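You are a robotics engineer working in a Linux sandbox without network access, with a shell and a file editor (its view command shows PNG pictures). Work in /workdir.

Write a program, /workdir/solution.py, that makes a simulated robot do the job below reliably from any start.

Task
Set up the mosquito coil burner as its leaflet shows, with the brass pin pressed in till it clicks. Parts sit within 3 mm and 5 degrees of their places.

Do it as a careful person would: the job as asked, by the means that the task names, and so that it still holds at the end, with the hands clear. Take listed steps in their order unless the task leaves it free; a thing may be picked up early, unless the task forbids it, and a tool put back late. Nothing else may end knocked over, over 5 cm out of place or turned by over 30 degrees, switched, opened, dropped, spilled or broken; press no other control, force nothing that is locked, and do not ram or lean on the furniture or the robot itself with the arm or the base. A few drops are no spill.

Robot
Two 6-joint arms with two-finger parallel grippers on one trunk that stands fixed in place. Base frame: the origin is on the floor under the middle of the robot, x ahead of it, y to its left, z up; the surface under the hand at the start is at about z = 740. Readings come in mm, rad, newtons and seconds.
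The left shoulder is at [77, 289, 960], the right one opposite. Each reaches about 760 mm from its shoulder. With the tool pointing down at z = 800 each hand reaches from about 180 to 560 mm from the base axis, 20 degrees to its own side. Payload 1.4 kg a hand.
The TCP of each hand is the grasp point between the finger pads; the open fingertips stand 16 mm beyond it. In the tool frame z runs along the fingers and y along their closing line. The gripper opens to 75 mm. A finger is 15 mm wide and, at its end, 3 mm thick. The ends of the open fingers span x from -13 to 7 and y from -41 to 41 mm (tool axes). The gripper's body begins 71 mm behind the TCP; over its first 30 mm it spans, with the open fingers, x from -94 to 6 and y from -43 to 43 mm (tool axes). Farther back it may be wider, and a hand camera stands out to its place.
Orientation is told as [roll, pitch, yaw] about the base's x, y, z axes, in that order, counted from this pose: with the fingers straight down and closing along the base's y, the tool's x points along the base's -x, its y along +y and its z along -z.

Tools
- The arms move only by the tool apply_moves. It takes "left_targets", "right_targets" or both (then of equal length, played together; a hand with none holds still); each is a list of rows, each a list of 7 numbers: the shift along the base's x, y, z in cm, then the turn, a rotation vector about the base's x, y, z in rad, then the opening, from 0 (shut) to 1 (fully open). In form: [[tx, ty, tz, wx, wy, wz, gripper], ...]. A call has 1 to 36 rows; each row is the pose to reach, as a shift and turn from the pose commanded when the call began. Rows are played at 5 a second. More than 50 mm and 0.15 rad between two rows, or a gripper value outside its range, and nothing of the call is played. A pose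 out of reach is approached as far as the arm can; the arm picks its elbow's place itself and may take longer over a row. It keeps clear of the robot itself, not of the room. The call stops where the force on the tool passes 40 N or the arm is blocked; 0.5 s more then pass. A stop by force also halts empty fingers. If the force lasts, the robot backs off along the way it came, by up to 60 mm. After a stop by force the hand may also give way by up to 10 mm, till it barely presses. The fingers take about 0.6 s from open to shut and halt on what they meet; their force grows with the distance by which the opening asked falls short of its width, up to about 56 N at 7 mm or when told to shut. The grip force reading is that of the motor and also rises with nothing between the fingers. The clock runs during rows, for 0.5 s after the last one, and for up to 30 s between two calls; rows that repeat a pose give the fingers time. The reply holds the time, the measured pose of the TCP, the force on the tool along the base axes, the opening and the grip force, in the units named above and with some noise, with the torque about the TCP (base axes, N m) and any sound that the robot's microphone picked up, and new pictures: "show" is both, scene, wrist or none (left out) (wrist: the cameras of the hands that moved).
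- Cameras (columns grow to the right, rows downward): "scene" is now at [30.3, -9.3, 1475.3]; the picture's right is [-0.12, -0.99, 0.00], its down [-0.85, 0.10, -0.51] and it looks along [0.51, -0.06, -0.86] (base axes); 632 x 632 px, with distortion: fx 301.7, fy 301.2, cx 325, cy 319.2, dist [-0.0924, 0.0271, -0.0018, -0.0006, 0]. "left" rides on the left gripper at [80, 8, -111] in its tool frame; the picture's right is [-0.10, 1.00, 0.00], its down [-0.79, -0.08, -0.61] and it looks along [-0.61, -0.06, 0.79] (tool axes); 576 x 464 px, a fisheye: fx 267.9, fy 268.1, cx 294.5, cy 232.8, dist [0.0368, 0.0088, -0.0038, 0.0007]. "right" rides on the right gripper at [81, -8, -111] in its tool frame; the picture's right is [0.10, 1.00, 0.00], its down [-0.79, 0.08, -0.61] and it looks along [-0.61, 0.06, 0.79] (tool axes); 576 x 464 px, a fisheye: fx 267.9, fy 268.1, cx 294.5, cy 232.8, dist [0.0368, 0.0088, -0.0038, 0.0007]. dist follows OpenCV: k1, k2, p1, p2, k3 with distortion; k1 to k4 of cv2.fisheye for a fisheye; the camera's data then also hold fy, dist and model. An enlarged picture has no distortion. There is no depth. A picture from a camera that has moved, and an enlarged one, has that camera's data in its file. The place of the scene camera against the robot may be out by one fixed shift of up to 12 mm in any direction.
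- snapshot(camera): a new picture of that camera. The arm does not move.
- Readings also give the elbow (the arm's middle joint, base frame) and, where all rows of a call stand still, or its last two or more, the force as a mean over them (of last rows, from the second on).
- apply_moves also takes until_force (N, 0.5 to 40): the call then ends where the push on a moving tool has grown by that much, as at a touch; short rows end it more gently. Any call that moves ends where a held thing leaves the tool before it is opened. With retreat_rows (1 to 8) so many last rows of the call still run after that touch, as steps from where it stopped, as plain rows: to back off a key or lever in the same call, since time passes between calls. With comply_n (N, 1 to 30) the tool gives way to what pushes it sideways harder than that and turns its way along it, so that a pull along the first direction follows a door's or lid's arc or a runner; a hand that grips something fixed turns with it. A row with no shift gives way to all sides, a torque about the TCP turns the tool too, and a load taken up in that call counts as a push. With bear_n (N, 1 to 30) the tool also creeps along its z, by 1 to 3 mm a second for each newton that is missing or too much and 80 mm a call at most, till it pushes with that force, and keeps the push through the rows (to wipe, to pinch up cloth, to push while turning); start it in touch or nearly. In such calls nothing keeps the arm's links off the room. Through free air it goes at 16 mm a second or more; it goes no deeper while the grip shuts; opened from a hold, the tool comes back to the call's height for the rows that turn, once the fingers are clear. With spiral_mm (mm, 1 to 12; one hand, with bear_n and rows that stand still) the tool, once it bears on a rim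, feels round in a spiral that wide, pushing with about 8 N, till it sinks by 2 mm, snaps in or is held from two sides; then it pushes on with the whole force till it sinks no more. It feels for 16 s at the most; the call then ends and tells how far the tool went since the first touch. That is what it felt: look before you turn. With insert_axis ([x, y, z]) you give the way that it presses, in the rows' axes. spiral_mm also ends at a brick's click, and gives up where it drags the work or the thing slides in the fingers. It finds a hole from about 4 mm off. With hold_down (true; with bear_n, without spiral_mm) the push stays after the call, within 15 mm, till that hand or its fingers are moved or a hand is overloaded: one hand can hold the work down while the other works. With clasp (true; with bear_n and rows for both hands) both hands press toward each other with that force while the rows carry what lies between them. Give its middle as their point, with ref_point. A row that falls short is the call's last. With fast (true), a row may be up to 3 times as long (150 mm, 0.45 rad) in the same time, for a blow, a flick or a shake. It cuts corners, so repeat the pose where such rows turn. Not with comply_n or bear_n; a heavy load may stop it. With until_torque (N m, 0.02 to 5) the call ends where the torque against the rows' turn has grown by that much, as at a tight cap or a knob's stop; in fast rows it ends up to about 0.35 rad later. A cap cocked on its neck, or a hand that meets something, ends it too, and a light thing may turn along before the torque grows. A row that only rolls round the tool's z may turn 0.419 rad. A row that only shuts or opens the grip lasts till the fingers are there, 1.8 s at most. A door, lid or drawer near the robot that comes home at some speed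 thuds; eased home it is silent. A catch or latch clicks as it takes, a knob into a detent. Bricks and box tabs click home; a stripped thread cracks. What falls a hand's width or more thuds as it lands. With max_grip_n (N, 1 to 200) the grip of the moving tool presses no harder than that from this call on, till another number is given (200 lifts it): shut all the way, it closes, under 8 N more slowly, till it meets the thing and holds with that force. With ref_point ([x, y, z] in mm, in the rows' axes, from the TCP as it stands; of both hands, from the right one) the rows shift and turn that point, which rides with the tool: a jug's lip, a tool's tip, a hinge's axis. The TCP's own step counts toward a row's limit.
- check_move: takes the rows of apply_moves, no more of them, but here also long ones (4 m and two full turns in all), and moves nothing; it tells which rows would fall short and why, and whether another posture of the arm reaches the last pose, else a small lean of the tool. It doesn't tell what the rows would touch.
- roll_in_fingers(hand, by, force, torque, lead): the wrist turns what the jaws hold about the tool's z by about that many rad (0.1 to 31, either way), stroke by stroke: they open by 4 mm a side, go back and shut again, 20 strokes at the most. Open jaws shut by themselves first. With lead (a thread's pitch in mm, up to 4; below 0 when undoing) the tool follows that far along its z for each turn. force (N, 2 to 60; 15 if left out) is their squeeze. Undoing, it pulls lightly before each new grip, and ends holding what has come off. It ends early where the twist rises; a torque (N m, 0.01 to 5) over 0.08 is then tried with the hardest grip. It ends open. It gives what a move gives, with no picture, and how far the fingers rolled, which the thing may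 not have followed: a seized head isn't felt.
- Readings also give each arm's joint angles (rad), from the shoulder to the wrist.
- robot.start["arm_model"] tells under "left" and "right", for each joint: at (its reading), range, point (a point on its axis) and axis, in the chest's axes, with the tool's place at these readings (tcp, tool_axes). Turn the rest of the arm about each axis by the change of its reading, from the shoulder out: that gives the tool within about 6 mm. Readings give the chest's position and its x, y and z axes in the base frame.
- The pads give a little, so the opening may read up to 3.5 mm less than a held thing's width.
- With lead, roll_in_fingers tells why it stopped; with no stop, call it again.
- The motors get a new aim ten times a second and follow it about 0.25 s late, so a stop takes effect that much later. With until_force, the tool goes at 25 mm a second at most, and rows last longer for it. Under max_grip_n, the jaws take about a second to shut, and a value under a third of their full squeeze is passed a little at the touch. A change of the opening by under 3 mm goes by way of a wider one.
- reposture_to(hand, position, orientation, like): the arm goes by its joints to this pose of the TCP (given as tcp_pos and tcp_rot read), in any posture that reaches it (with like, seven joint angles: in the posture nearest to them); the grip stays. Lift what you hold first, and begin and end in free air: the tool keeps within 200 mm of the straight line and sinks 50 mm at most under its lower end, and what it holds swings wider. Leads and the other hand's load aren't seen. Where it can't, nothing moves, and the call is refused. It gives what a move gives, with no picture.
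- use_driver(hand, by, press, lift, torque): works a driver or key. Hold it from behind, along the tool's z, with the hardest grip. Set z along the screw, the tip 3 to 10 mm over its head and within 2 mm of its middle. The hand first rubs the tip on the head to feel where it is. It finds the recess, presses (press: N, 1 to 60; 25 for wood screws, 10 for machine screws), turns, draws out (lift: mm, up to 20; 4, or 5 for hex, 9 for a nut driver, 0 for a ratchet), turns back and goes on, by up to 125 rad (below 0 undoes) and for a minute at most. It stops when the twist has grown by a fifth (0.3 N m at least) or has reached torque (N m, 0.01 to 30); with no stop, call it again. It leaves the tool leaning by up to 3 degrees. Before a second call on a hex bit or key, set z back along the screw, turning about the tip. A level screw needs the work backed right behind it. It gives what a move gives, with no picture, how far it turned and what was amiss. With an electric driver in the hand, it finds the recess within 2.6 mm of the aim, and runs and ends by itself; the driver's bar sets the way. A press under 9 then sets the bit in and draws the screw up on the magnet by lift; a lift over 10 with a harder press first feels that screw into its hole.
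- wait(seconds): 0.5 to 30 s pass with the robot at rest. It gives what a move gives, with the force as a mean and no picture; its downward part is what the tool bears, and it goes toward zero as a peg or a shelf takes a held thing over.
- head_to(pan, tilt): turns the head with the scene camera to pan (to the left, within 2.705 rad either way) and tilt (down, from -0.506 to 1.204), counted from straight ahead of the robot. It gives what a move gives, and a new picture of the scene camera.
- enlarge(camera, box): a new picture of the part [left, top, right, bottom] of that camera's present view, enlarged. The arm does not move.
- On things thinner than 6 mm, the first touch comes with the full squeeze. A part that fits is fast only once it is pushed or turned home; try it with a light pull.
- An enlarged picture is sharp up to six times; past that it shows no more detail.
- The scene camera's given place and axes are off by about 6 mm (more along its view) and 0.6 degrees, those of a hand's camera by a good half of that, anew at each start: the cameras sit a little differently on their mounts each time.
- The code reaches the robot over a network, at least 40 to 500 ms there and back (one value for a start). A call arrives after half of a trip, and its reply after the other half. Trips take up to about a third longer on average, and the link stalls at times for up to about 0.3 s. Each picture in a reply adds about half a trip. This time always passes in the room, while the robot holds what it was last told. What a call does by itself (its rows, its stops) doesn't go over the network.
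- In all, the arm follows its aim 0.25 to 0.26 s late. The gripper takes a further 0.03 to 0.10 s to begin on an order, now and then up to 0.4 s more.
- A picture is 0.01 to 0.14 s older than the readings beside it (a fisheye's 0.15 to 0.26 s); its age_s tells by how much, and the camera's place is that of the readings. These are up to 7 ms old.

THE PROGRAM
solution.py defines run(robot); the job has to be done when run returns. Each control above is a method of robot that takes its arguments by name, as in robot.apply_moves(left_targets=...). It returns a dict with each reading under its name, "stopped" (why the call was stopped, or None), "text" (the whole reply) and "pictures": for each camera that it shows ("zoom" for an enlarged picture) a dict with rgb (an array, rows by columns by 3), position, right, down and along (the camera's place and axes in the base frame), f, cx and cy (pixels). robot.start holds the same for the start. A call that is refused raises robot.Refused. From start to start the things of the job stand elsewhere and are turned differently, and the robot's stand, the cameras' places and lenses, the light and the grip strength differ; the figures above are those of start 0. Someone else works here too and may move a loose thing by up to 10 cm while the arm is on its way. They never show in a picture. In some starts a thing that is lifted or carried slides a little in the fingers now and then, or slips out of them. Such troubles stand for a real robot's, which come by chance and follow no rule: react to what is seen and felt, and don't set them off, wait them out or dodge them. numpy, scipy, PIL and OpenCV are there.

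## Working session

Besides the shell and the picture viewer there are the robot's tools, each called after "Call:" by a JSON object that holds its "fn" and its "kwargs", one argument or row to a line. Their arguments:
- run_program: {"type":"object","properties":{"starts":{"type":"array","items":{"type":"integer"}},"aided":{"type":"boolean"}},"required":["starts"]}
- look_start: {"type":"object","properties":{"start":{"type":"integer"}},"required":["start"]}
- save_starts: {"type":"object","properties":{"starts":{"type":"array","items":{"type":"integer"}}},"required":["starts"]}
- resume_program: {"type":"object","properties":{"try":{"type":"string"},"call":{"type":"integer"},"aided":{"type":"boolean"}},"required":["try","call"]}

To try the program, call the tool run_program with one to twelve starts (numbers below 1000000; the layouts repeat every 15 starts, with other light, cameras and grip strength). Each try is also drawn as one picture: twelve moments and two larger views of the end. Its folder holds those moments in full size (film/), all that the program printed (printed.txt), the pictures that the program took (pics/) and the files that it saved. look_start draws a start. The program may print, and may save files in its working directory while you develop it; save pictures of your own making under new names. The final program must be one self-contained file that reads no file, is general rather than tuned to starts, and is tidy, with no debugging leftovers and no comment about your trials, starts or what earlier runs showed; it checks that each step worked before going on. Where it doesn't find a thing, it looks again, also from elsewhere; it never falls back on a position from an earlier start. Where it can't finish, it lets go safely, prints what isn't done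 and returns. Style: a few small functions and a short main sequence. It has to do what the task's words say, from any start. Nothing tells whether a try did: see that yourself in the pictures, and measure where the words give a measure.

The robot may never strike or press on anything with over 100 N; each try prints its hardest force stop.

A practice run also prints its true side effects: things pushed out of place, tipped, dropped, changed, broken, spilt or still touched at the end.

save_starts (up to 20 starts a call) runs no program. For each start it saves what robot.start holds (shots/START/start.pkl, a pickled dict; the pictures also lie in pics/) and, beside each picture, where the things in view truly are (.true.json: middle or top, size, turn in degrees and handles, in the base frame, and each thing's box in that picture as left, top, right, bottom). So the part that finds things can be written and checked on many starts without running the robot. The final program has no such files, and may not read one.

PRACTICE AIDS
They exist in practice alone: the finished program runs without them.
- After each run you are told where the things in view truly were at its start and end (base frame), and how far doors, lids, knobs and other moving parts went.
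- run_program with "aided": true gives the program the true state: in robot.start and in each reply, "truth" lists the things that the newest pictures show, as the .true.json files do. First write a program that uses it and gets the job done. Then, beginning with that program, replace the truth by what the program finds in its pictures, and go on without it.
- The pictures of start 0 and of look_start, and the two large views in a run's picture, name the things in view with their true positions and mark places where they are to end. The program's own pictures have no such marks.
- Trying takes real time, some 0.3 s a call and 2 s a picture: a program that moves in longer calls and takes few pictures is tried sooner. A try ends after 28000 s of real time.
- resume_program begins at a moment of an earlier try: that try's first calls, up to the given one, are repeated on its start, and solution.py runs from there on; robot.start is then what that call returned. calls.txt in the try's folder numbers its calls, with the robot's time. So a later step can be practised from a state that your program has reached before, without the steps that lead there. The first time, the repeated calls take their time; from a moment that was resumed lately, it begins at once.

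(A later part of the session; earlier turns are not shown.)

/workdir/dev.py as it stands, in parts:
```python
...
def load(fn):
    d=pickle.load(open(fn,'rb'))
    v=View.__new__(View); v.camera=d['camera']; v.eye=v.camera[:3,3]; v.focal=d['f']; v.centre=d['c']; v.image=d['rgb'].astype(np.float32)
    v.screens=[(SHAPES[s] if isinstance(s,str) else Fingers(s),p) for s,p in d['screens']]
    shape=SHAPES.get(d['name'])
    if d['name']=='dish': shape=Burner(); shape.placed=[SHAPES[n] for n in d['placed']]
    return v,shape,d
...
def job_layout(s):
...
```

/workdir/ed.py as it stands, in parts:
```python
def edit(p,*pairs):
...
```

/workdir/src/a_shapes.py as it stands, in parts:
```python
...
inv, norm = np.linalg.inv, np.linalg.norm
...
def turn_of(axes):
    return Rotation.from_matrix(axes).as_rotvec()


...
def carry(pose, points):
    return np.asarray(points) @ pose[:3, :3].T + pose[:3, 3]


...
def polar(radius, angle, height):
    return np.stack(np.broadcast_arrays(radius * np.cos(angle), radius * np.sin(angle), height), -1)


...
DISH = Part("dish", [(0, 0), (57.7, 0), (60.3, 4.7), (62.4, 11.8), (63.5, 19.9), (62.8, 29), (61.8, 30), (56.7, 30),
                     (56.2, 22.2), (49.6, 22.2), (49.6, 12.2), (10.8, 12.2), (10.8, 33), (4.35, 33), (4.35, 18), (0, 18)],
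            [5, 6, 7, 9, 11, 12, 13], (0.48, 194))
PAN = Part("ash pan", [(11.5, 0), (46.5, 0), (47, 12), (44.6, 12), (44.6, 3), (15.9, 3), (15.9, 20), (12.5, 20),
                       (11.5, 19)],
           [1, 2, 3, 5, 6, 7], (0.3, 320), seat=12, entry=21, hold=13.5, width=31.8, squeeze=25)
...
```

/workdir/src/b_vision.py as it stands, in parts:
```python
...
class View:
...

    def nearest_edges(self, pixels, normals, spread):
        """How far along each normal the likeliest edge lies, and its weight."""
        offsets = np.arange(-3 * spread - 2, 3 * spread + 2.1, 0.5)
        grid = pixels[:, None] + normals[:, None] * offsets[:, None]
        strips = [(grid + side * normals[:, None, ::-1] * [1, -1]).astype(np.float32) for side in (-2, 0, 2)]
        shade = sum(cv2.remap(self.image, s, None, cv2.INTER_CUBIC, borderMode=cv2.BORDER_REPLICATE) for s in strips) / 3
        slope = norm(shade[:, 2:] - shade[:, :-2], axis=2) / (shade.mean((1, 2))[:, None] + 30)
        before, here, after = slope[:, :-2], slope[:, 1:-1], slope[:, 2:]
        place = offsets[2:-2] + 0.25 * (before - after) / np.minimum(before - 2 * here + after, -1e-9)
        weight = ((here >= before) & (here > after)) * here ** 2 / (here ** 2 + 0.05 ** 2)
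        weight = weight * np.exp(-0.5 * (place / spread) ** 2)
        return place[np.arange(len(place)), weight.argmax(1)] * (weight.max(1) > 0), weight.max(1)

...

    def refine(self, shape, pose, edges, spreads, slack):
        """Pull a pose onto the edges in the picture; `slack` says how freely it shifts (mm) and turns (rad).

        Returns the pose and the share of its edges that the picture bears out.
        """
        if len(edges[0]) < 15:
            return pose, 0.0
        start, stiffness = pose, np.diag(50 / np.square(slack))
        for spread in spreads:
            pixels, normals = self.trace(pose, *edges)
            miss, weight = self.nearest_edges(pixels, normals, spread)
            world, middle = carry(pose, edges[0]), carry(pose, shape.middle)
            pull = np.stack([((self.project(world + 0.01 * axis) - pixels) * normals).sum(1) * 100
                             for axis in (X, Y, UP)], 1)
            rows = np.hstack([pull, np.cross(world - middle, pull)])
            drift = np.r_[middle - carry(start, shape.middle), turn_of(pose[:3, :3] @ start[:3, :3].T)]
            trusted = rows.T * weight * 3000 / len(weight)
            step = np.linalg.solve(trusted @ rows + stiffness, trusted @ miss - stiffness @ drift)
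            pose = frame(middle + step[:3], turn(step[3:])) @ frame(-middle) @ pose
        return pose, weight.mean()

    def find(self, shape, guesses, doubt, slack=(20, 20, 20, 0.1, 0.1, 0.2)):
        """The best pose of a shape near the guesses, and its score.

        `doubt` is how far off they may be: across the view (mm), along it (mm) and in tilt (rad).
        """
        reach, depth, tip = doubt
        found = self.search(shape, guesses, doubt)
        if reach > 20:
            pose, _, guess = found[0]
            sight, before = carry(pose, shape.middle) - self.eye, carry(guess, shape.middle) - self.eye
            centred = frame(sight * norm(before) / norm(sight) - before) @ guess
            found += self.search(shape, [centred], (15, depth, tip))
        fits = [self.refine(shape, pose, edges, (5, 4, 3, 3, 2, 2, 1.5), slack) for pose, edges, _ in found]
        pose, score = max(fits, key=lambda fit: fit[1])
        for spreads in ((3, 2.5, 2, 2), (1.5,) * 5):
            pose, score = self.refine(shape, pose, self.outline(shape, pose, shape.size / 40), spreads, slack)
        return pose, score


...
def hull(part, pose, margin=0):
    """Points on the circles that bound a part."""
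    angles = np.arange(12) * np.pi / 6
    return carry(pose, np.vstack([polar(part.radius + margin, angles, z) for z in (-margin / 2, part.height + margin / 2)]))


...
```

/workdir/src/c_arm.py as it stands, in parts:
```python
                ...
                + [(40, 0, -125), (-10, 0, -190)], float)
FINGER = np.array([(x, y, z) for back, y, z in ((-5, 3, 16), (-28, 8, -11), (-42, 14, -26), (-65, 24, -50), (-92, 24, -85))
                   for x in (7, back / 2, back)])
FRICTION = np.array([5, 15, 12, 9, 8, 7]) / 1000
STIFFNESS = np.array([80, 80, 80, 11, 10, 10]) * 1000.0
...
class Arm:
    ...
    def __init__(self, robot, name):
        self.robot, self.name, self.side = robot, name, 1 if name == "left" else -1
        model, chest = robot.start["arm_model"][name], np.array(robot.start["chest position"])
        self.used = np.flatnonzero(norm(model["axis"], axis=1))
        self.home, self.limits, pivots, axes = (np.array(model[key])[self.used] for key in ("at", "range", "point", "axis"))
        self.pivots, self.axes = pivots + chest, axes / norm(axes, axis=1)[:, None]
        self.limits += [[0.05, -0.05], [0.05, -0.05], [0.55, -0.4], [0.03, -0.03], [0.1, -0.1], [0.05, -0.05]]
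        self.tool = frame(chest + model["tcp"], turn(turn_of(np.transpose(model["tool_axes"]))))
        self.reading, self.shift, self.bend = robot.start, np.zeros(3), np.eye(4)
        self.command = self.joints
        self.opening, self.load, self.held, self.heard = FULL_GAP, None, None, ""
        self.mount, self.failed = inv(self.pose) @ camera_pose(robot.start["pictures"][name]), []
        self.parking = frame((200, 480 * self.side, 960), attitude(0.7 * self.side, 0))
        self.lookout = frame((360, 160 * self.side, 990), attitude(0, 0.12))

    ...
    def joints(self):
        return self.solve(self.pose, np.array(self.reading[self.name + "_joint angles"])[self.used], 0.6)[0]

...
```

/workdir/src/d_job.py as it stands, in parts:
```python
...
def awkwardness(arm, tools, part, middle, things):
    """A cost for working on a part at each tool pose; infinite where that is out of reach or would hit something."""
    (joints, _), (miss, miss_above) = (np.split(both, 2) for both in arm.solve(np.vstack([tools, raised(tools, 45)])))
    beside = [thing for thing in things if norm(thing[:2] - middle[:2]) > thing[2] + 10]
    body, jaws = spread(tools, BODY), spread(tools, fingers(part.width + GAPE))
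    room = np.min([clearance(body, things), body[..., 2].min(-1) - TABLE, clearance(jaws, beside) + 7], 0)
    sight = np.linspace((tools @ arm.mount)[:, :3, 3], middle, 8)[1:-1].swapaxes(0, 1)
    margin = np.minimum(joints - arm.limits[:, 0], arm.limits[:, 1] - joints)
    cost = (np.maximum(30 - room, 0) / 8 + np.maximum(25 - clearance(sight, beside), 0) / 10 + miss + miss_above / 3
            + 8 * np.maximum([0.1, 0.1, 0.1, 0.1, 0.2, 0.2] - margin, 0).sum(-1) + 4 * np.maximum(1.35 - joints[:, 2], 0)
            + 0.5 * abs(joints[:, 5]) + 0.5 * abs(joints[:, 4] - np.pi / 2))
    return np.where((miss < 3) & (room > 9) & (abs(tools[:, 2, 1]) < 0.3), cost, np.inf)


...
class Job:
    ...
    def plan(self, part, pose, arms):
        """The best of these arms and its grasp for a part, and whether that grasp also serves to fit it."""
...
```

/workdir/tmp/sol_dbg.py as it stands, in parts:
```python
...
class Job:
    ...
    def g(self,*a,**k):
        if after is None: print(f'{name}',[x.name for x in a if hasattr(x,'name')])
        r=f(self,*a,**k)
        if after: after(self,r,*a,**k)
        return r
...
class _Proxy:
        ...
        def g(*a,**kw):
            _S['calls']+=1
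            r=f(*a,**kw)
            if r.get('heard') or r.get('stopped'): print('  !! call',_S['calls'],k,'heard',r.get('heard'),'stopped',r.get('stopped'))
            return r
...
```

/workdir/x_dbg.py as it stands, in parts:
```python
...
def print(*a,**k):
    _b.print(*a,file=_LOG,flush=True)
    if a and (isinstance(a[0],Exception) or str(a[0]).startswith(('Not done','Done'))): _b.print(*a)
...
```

```bash
cd /workdir; python3 - <<'E'
from ed import edit
edit('src/a_shapes.py',
 ("""(10.8, 33), (4.35, 33), (4.35, 18), (0, 18)],
""","""(10.8, 33), (4.35, 33), (4.35, 18),
                     (0, 18)],
"""))
edit('src/b_vision.py',
 ("""        shade = sum(cv2.remap(self.image, s, None, cv2.INTER_CUBIC, borderMode=cv2.BORDER_REPLICATE) for s in strips) / 3
""","""        shade = sum(cv2.remap(self.image, strip, None, cv2.INTER_CUBIC, borderMode=cv2.BORDER_REPLICATE)
                    for strip in strips) / 3
"""),
 ("""    angles = np.arange(12) * np.pi / 6
    return carry(pose, np.vstack([polar(part.radius + margin, angles, z) for z in (-margin / 2, part.height + margin / 2)]))
""","""    angles, heights = np.arange(12) * np.pi / 6, (-margin / 2, part.height + margin / 2)
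    return carry(pose, np.vstack([polar(part.radius + margin, angles, z) for z in heights]))
"""),
 ("normals, spread):","normals, band):"),("-3 * spread - 2, 3 * spread + 2.1","-3 * band - 2, 3 * band + 2.1"),("(place / spread)","(place / band)"),
 ("edges, spreads, slack):","edges, bands, slack):"),("for spread in spreads:","for band in bands:"),("normals, spread)","normals, band)"),
 ("for spreads in ((3","for bands in ((3"),("/ 40), spreads, slack)","/ 40), bands, slack)"))
edit('src/c_arm.py',
 ("""FINGER = np.array([(x, y, z) for back, y, z in ((-5, 3, 16), (-28, 8, -11), (-42, 14, -26), (-65, 24, -50), (-92, 24, -85))
                   for x in (7, back / 2, back)])
""","""FINGER_BACK = ((-5, 3, 16), (-28, 8, -11), (-42, 14, -26), (-65, 24, -50), (-92, 24, -85))
FINGER = np.array([(x, y, z) for back, y, z in FINGER_BACK for x in (7, back / 2, back)])
"""),
 ("""        self.home, self.limits, pivots, axes = (np.array(model[key])[self.used] for key in ("at", "range", "point", "axis"))
""","""        self.home, self.limits, pivots, axes = (np.array(model[key])[self.used]
                                                for key in ("at", "range", "point", "axis"))
"""))
edit('src/d_job.py',
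 ("""            + 8 * np.maximum([0.1, 0.1, 0.1, 0.1, 0.2, 0.2] - margin, 0).sum(-1) + 4 * np.maximum(1.35 - joints[:, 2], 0)
            + 0.5 * abs(joints[:, 5])""","""            + 8 * np.maximum([0.1, 0.1, 0.1, 0.1, 0.2, 0.2] - margin, 0).sum(-1)
            + 4 * np.maximum(1.35 - joints[:, 2], 0) + 0.5 * abs(joints[:, 5])"""))
E
grep -n "spread" src/b_vision.py; awk 'length>120 {print FILENAME":"FNR": "length}' src/*.py; python3 build.py; python3 - <<'E'
from dev import *
import glob
f=sorted(glob.glob('runs/055_start63/v07[5-7].pkl'))
for x in f:
    v,s,d=load(x); p,sc=v.find(s,[d['guess']],d['doubt']); print(round(sc,2),round(d['score'],2),(p-d['pose'])[:3,3], hull(s,p,4).shape)
J=job_layout(3); a,h,f=J.plan(PAN,J.table.where[PAN],J.arms); print(a.name,f); a.failed.append(J.table.where[PAN]@h); b,g,f=J.plan(PAN,J.table.where[PAN],J.arms); print(b.name,f,np.degrees(norm(turn_of(h[:3,:3]@g[:3,:3].T))))
E
cp -r src tmp/src_056; cp solution.py tmp/final_056.py; grep -c "open(" solution.py; grep -n "print(" solution.py
```

```text
995 lines
0.89 0.89 [ 0.    0.   -0.01] (24, 3)
0.86 0.86 [ 0.   -0.   -0.01] (24, 3)
0.88 0.88 [ 0.01 -0.01 -0.06] (24, 3)
left True
right True 83.66607246182444
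0
992:            print(trouble)
995:    print(f"Not done, still to be fitted: {left}." if left else "Done: the burner is set up.")
```

Call:
{"fn": "run_program", "kwargs": {
  "starts": [1000,1001,1002,1003,1004,1005,1006,1007,1008,1009,1010,1011]
}}

```text
start 1000: the program ran to its end; ended at 487 s after 224 calls; force stops 0; side effects: none; picture: runs/056_start1000/film.png
truly, at the start (base frame, mm): burner dish middle [418.0, -11.0, 756.0], turned -140.0 degrees; ash pan middle [535.0, 232.0, 750.0], turned 132.0 degrees; mosquito coil middle [574.0, -287.0, 778.0], turned -111.0 degrees; burner cover middle [615.0, -68.0, 780.0], turned -157.0 degrees; coil pin middle [394.0, -183.0, 761.0], turned -1.0 degrees; new drag disc middle [470.0, -530.0, 744.0], turned -90.0 degrees; reel spool middle [610.0, -505.0, 765.0], turned -90.0 degrees; coil rest middle [542.0, -275.0, 761.0], turned -111.0 degrees
truly, at the end (base frame, mm): burner dish middle [418.0, -11.0, 756.0], turned -140.0 degrees; ash pan middle [418.0, -12.0, 762.0], turned 101.0 degrees; mosquito coil middle [419.0, -10.0, 795.0], turned -66.0 degrees; burner cover middle [418.0, -11.0, 802.0], turned -140.0 degrees; coil pin middle [418.0, -11.0, 783.0], turned 18.0 degrees; new drag disc middle [470.0, -530.0, 744.0], turned -90.0 degrees; coil rest middle [542.0, -274.0, 761.0], turned -111.0 degrees
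the right arm was stopped: stopped in row 18 (right hand): the held thing left the tool; the commanded pose is now the measured one
Done: the burner is set up.

start 1001: the program ran to its end; ended at 513 s after 256 calls; force stops 0; side effects: none; picture: runs/056_start1001/film.png
truly, at the start (base frame, mm): burner dish middle [413.0, -31.0, 756.0], turned -133.0 degrees; ash pan middle [395.0, 206.0, 750.0], turned 4.0 degrees; mosquito coil middle [426.0, -195.0, 778.0], turned -50.0 degrees; burner cover middle [588.0, 97.0, 780.0], turned 14.0 degrees; coil pin middle [605.0, -194.0, 761.0], turned -67.0 degrees; new drag disc middle [470.0, -530.0, 744.0], turned -90.0 degrees; coil rest middle [399.0, -217.0, 761.0], turned -50.0 degrees; reel spool middle [610.0, -505.0, 765.0], turned -90.0 degrees
truly, at the end (base frame, mm): burner dish middle [413.0, -31.0, 756.0], turned -133.0 degrees; ash pan middle [414.0, -31.0, 762.0], turned -24.0 degrees; mosquito coil middle [414.0, -31.0, 795.0], turned -53.0 degrees; burner cover middle [414.0, -29.0, 802.0], turned -8.0 degrees; new drag disc middle [470.0, -530.0, 744.0], turned -90.0 degrees; coil rest middle [397.0, -216.0, 761.0], turned -49.0 degrees
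the pin is not where it was
the pin needs a new grip
Done: the burner is set up.

start 1002: the program ran to its end; ended at 390 s after 198 calls; force stops 0; side effects: none; picture: runs/056_start1002/film.png
truly, at the start (base frame, mm): burner dish middle [487.0, 48.0, 756.0], turned 173.0 degrees; ash pan middle [638.0, 14.0, 750.0], turned 20.0 degrees; mosquito coil middle [426.0, -237.0, 778.0], turned -76.0 degrees; burner cover middle [519.0, 245.0, 780.0], turned 5.0 degrees; coil pin middle [422.0, -127.0, 761.0], turned -41.0 degrees; coil rest middle [392.0, -246.0, 761.0], turned -76.0 degrees; new drag disc middle [470.0, -530.0, 744.0], turned -90.0 degrees
truly, at the end (base frame, mm): burner dish middle [487.0, 48.0, 756.0], turned 173.0 degrees; ash pan middle [488.0, 48.0, 762.0], turned 11.0 degrees; mosquito coil middle [487.0, 48.0, 795.0], turned -42.0 degrees; burner cover middle [487.0, 49.0, 802.0], turned -18.0 degrees; coil pin middle [487.0, 48.0, 783.0], turned -22.0 degrees; new drag disc middle [470.0, -530.0, 744.0], turned -90.0 degrees; coil rest middle [392.0, -244.0, 761.0], turned -75.0 degrees
Done: the burner is set up.

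start 1003: the program ran to its end; ended at 772 s after 313 calls; force stops 0; side effects: none; picture: runs/056_start1003/film.png
truly, at the start (base frame, mm): burner dish middle [419.0, 19.0, 756.0], turned 50.0 degrees; ash pan middle [506.0, 227.0, 750.0], turned -116.0 degrees; mosquito coil middle [475.0, -178.0, 778.0], turned -84.0 degrees; burner cover middle [716.0, 66.0, 780.0], turned -73.0 degrees; coil pin middle [596.0, -258.0, 761.0], turned -130.0 degrees; new drag disc middle [520.0, -480.0, 744.0], turned -90.0 degrees; coil rest middle [440.0, -182.0, 761.0], turned -84.0 degrees
truly, at the end (base frame, mm): burner dish middle [419.0, 19.0, 756.0], turned 50.0 degrees; ash pan middle [420.0, 19.0, 762.0], turned -145.0 degrees; mosquito coil middle [420.0, 19.0, 795.0], turned -61.0 degrees; burner cover middle [418.0, 19.0, 802.0], turned -95.0 degrees; coil pin middle [419.0, 19.0, 783.0], turned -162.0 degrees; new drag disc middle [520.0, -480.0, 744.0], turned -90.0 degrees; coil rest middle [440.0, -180.0, 761.0], turned -83.0 degrees
the right arm was stopped: stopped in row 4 (right hand): the held thing left the tool; the commanded pose is now the measured one
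the pin needs a new grip
the pin needs a new grip
Done: the burner is set up.

start 1004: the program ran to its end; ended at 511 s after 198 calls; force stops 0; side effects: none; picture: runs/056_start1004/film.png
truly, at the start (base frame, mm): burner dish middle [501.0, 27.0, 756.0], turned 143.0 degrees; ash pan middle [509.0, 257.0, 750.0], turned -66.0 degrees; mosquito coil middle [489.0, -135.0, 778.0], turned -68.0 degrees; burner cover middle [702.0, 12.0, 780.0], turned 32.0 degrees; coil pin middle [334.0, -226.0, 761.0], turned 69.0 degrees; coil rest middle [457.0, -148.0, 761.0], turned -68.0 degrees
truly, at the end (base frame, mm): burner dish middle [501.0, 28.0, 756.0], turned 143.0 degrees; ash pan middle [502.0, 28.0, 762.0], turned -92.0 degrees; mosquito coil middle [501.0, 27.0, 795.0], turned -36.0 degrees; burner cover middle [502.0, 27.0, 802.0], turned 31.0 degrees; coil pin middle [501.0, 28.0, 783.0], turned 99.0 degrees; new drag disc middle [520.0, -480.0, 744.0], turned -90.0 degrees
Done: the burner is set up.

start 1005: the program ran to its end; ended at 386 s after 192 calls; force stops 0; side effects: none; picture: runs/056_start1005/film.png
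truly, at the start (base frame, mm): burner dish middle [513.0, -100.0, 756.0], turned 62.0 degrees; ash pan middle [363.0, 117.0, 750.0], turned 34.0 degrees; mosquito coil middle [512.0, -266.0, 778.0], turned -83.0 degrees; burner cover middle [610.0, 128.0, 780.0], turned -76.0 degrees; coil pin middle [311.0, -145.0, 761.0], turned -12.0 degrees; coil rest middle [477.0, -270.0, 761.0], turned -83.0 degrees; new drag disc middle [470.0, -530.0, 744.0], turned -90.0 degrees
truly, at the end (base frame, mm): burner dish middle [513.0, -100.0, 756.0], turned 62.0 degrees; ash pan middle [514.0, -99.0, 762.0], turned 3.0 degrees; mosquito coil middle [514.0, -100.0, 795.0], turned -75.0 degrees; burner cover middle [513.0, -100.0, 802.0], turned -100.0 degrees; coil pin middle [513.0, -100.0, 783.0], turned -20.0 degrees; new drag disc middle [470.0, -530.0, 744.0], turned -90.0 degrees; coil rest middle [476.0, -269.0, 761.0], turned -83.0 degrees
Done: the burner is set up.

start 1006: the program ran to its end; ended at 421 s after 197 calls; force stops 0; side effects: none; picture: runs/056_start1006/film.png
truly, at the start (base frame, mm): burner dish middle [396.0, 28.0, 756.0], turned -157.0 degrees; ash pan middle [601.0, -108.0, 750.0], turned 51.0 degrees; mosquito coil middle [510.0, -314.0, 778.0], turned -90.0 degrees; burner cover middle [602.0, 76.0, 780.0], turned -76.0 degrees; coil pin middle [391.0, -94.0, 761.0], turned -85.0 degrees; coil rest middle [475.0, -314.0, 761.0], turned -90.0 degrees
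truly, at the end (base frame, mm): burner dish middle [396.0, 28.0, 756.0], turned -157.0 degrees; ash pan middle [396.0, 28.0, 762.0], turned 77.0 degrees; mosquito coil middle [397.0, 28.0, 795.0], turned -44.0 degrees; burner cover middle [395.0, 29.0, 802.0], turned -93.0 degrees; coil pin middle [396.0, 28.0, 783.0], turned -73.0 degrees; new drag disc middle [470.0, -630.0, 744.0], turned -90.0 degrees; coil rest middle [475.0, -312.0, 761.0], turned -89.0 degrees
Done: the burner is set up.

start 1007: the program ran to its end; ended at 413 s after 220 calls; force stops 0; side effects: none; picture: runs/056_start1007/film.png
truly, at the start (base frame, mm): burner dish middle [411.0, -25.0, 756.0], turned -2.0 degrees; ash pan middle [387.0, 170.0, 750.0], turned 54.0 degrees; mosquito coil middle [629.0, -164.0, 778.0], turned -91.0 degrees; burner cover middle [604.0, 169.0, 780.0], turned 80.0 degrees; coil pin middle [500.0, 94.0, 761.0], turned 156.0 degrees; coil rest middle [594.0, -164.0, 761.0], turned -91.0 degrees; new drag disc middle [470.0, -430.0, 744.0], turned -90.0 degrees
truly, at the end (base frame, mm): burner dish middle [411.0, -25.0, 756.0], turned -2.0 degrees; ash pan middle [412.0, -25.0, 762.0], turned 29.0 degrees; mosquito coil middle [412.0, -25.0, 795.0], turned -60.0 degrees; burner cover middle [411.0, -24.0, 802.0], turned 54.0 degrees; coil pin middle [411.0, -25.0, 782.0], turned 92.0 degrees; new drag disc middle [470.0, -430.0, 744.0], turned -90.0 degrees
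Done: the burner is set up.

start 1008: the program ran to its end; ended at 375 s after 185 calls; force stops 0; side effects: none; picture: runs/056_start1008/film.png
truly, at the start (base frame, mm): burner dish middle [384.0, -97.0, 756.0], turned 84.0 degrees; ash pan middle [369.0, 123.0, 750.0], turned 154.0 degrees; mosquito coil middle [524.0, -279.0, 778.0], turned -81.0 degrees; burner cover middle [572.0, -25.0, 780.0], turned -34.0 degrees; coil pin middle [645.0, -182.0, 761.0], turned 25.0 degrees; coil rest middle [490.0, -285.0, 761.0], turned -81.0 degrees
truly, at the end (base frame, mm): burner dish middle [384.0, -98.0, 756.0], turned 84.0 degrees; ash pan middle [385.0, -97.0, 762.0], turned 127.0 degrees; mosquito coil middle [384.0, -98.0, 795.0], turned -51.0 degrees; burner cover middle [384.0, -98.0, 802.0], turned -29.0 degrees; coil pin middle [384.0, -97.0, 783.0], turned 58.0 degrees; new drag disc middle [470.0, -530.0, 744.0], turned -90.0 degrees; coil rest middle [489.0, -284.0, 761.0], turned -81.0 degrees; reel spool middle [610.0, -505.0, 765.0], turned -90.0 degrees
Done: the burner is set up.

start 1009: the program ran to its end; ended at 399 s after 194 calls; force stops 0; side effects: none; picture: runs/056_start1009/film.png
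truly, at the start (base frame, mm): burner dish middle [359.0, 15.0, 756.0], turned -29.0 degrees; ash pan middle [502.0, 179.0, 750.0], turned -92.0 degrees; mosquito coil middle [606.0, -127.0, 778.0], turned -98.0 degrees; burner cover middle [660.0, 184.0, 780.0], turned -33.0 degrees; coil pin middle [496.0, -214.0, 761.0], turned -71.0 degrees; new drag disc middle [470.0, -430.0, 744.0], turned -90.0 degrees; reel spool middle [610.0, -405.0, 765.0], turned -90.0 degrees
truly, at the end (base frame, mm): burner dish middle [359.0, 15.0, 756.0], turned -29.0 degrees; ash pan middle [360.0, 15.0, 762.0], turned -119.0 degrees; mosquito coil middle [359.0, 15.0, 795.0], turned -60.0 degrees; burner cover middle [359.0, 14.0, 802.0], turned -65.0 degrees; coil pin middle [359.0, 15.0, 782.0], turned -35.0 degrees; new drag disc middle [470.0, -430.0, 744.0], turned -90.0 degrees
Done: the burner is set up.

start 1010: the program ran to its end; ended at 394 s after 195 calls; force stops 0; side effects: none; picture: runs/056_start1010/film.png
truly, at the start (base frame, mm): burner dish middle [447.0, -42.0, 756.0], turned 33.0 degrees; ash pan middle [599.0, 226.0, 750.0], turned 70.0 degrees; mosquito coil middle [556.0, -270.0, 778.0], turned -106.0 degrees; burner cover middle [630.0, 11.0, 780.0], turned 95.0 degrees; coil pin middle [299.0, -199.0, 761.0], turned -167.0 degrees; coil rest middle [522.0, -260.0, 761.0], turned -106.0 degrees; new drag disc middle [470.0, -530.0, 744.0], turned -90.0 degrees
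truly, at the end (base frame, mm): burner dish middle [447.0, -42.0, 756.0], turned 33.0 degrees; ash pan middle [446.0, -42.0, 762.0], turned 36.0 degrees; mosquito coil middle [448.0, -42.0, 795.0], turned -76.0 degrees; burner cover middle [447.0, -42.0, 802.0], turned 80.0 degrees; coil pin middle [447.0, -42.0, 783.0], turned -156.0 degrees; new drag disc middle [470.0, -530.0, 744.0], turned -90.0 degrees; coil rest middle [521.0, -259.0, 761.0], turned -106.0 degrees
Done: the burner is set up.

start 1011: the program ran to its end; ended at 445 s after 192 calls; force stops 0; side effects: none; picture: runs/056_start1011/film.png
truly, at the start (base frame, mm): burner dish middle [400.0, 83.0, 756.0], turned -5.0 degrees; ash pan middle [494.0, 351.0, 750.0], turned -92.0 degrees; mosquito coil middle [498.0, -50.0, 778.0], turned -87.0 degrees; burner cover middle [658.0, -52.0, 780.0], turned -3.0 degrees; coil pin middle [505.0, -199.0, 761.0], turned 96.0 degrees; coil rest middle [463.0, -52.0, 761.0], turned -87.0 degrees; new drag disc middle [470.0, -330.0, 744.0], turned -90.0 degrees; reel spool middle [610.0, -305.0, 765.0], turned -90.0 degrees
truly, at the end (base frame, mm): burner dish middle [401.0, 83.0, 756.0], turned -5.0 degrees; ash pan middle [401.0, 83.0, 762.0], turned -137.0 degrees; mosquito coil middle [401.0, 84.0, 796.0], turned -53.0 degrees; burner cover middle [400.0, 82.0, 802.0], turned 21.0 degrees; coil pin middle [401.0, 83.0, 783.0], turned 131.0 degrees; new drag disc middle [470.0, -330.0, 744.0], turned -90.0 degrees; scrap tray middle [490.0, -680.0, 751.0], turned -90.0 degrees
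Done: the burner is set up.
```

View /workdir/runs/056_start1003/film.png

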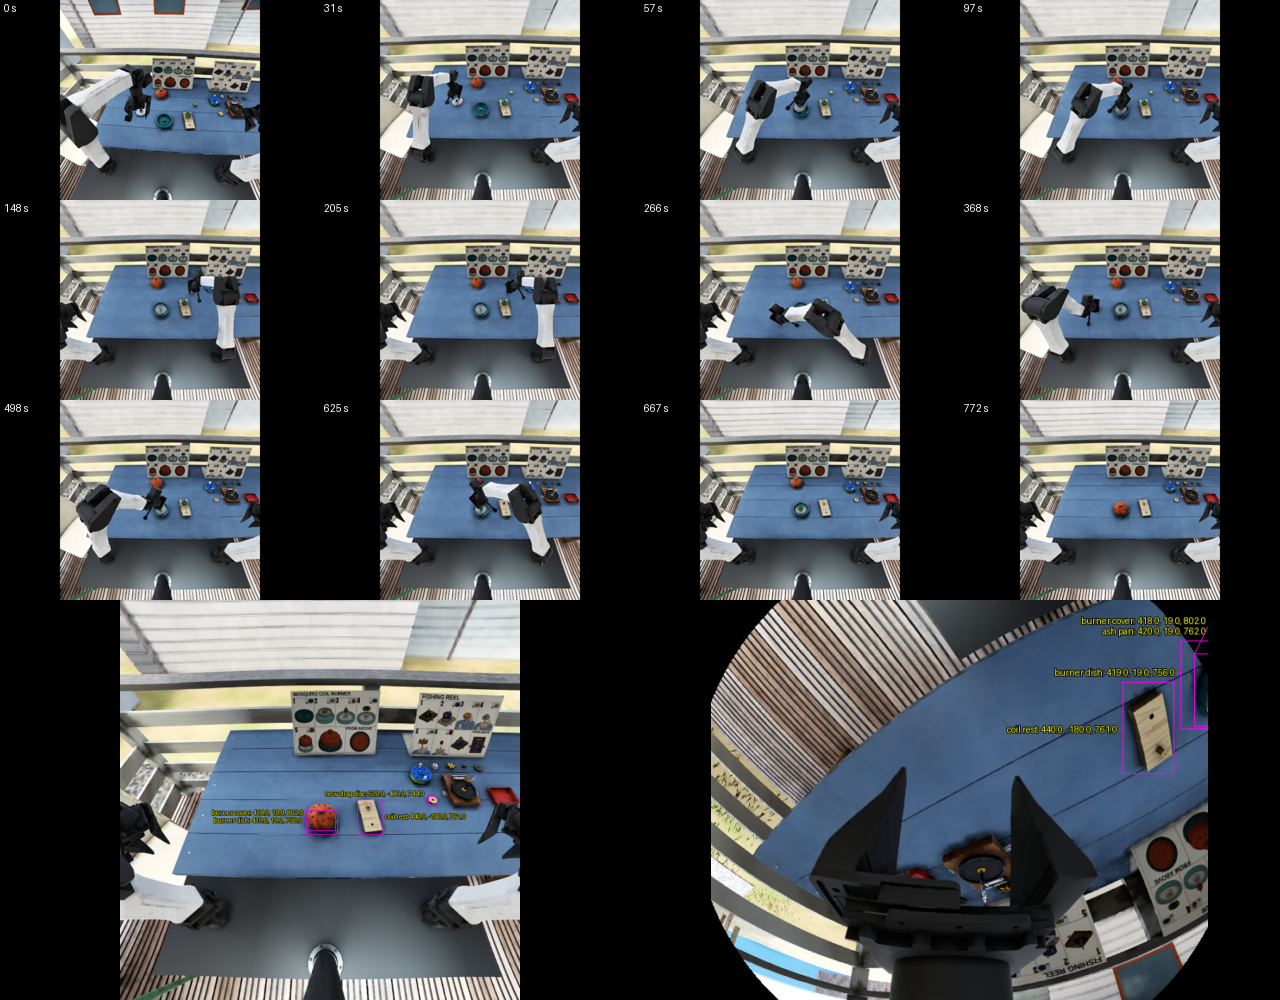

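View /workdir/runs/056_start1001/film.png

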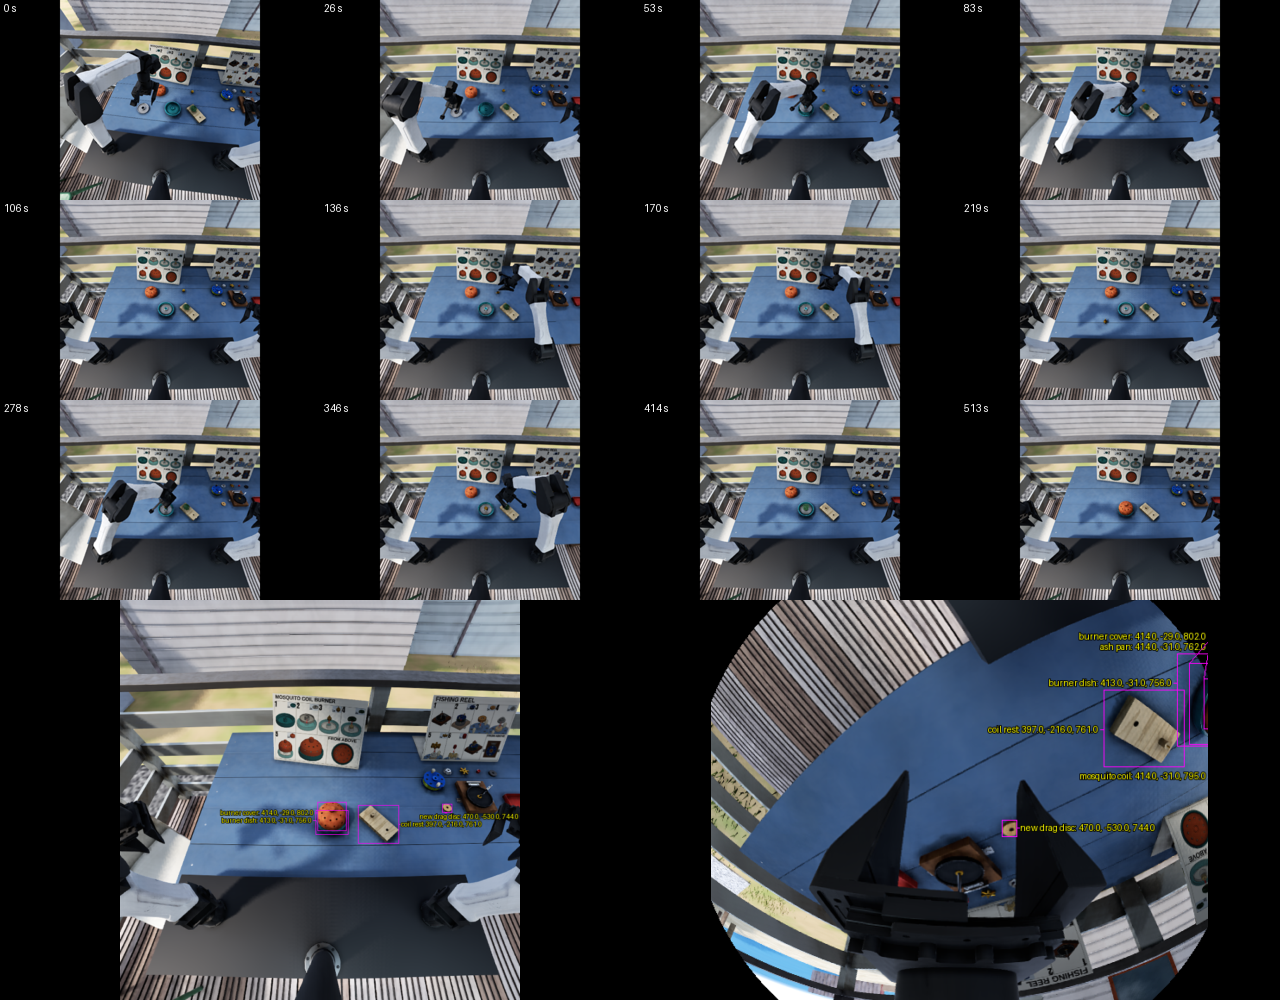

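```bash
cd /workdir; cmp solution.py tmp/final_056.py && echo same; ls runs/056_start1000 runs/056_start1000/film; cat runs/056_start1000/printed.txt; grep -v "enlarge$\|apply_moves$" runs/056_start1000/calls.txt runs/056_start1003/calls.txt runs/056_start1001/calls.txt; ls runs/056_start1000/pics | wc -l
```

```text
same
runs/056_start1000:
calls.txt
film
film.png
pics
printed.txt
solution.py

runs/056_start1000/film:
00_0s.png
01_30s.png
02_55s.png
03_72s.png
04_105s.png
05_136s.png
06_175s.png
07_221s.png
08_278s.png
09_322s.png
10_399s.png
11_487s.png
the right arm was stopped: stopped in row 18 (right hand): the held thing left the tool; the commanded pose is now the measured one
Done: the burner is set up.
runs/056_start1000/calls.txt:5 9.4 s head_to
runs/056_start1000/calls.txt:53 115.7 s head_to
runs/056_start1000/calls.txt:104 221.0 s head_to
runs/056_start1000/calls.txt:149 322.5 s head_to
runs/056_start1000/calls.txt:169 365.9 s reposture_to
runs/056_start1000/calls.txt:173 377.2 s head_to
runs/056_start1003/calls.txt:5 9.6 s head_to
runs/056_start1003/calls.txt:50 115.3 s head_to
runs/056_start1003/calls.txt:72 161.9 s reposture_to
runs/056_start1003/calls.txt:76 172.0 s head_to
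runs/056_start1003/calls.txt:112 294.6 s head_to
runs/056_start1003/calls.txt:146 396.1 s head_to
runs/056_start1003/calls.txt:218 556.1 s head_to
runs/056_start1003/calls.txt:266 667.1 s head_to
runs/056_start1001/calls.txt:5 8.2 s head_to
runs/056_start1001/calls.txt:56 106.3 s head_to
runs/056_start1001/calls.txt:68 126.8 s head_to
runs/056_start1001/calls.txt:101 219.3 s head_to
runs/056_start1001/calls.txt:159 326.8 s head_to
runs/056_start1001/calls.txt:204 414.4 s head_to
246
```

```bash
cd /workdir; cat > t32.py <<'E'
import sys,glob,os,re
from PIL import Image
ims=[]
for d in sorted(glob.glob(f'runs/{sys.argv[1]}_*')):
    ps=sorted(glob.glob(d+'/pics/*.png'),key=lambda f:int(os.path.basename(f).split('_')[0]))
    heads=[i for i,p in enumerate(ps) if p.endswith('scene.png')]
    ims+=[(d,ps[heads[-1]-1]),(d,ps[-1])]
W=250; S=Image.new('RGB',(W*6,W*((len(ims)+5)//6)))
from PIL import ImageDraw
for i,(d,p) in enumerate(ims):
    im=Image.open(p).convert('RGB').resize((W,W)); ImageDraw.Draw(im).text((3,3),d[-4:],fill=(255,255,0)); S.paste(im,(i%6*W,i//6*W))
S.save('tmp/m.png')
E
python3 t32.py 056
```

```text
(no output)
```

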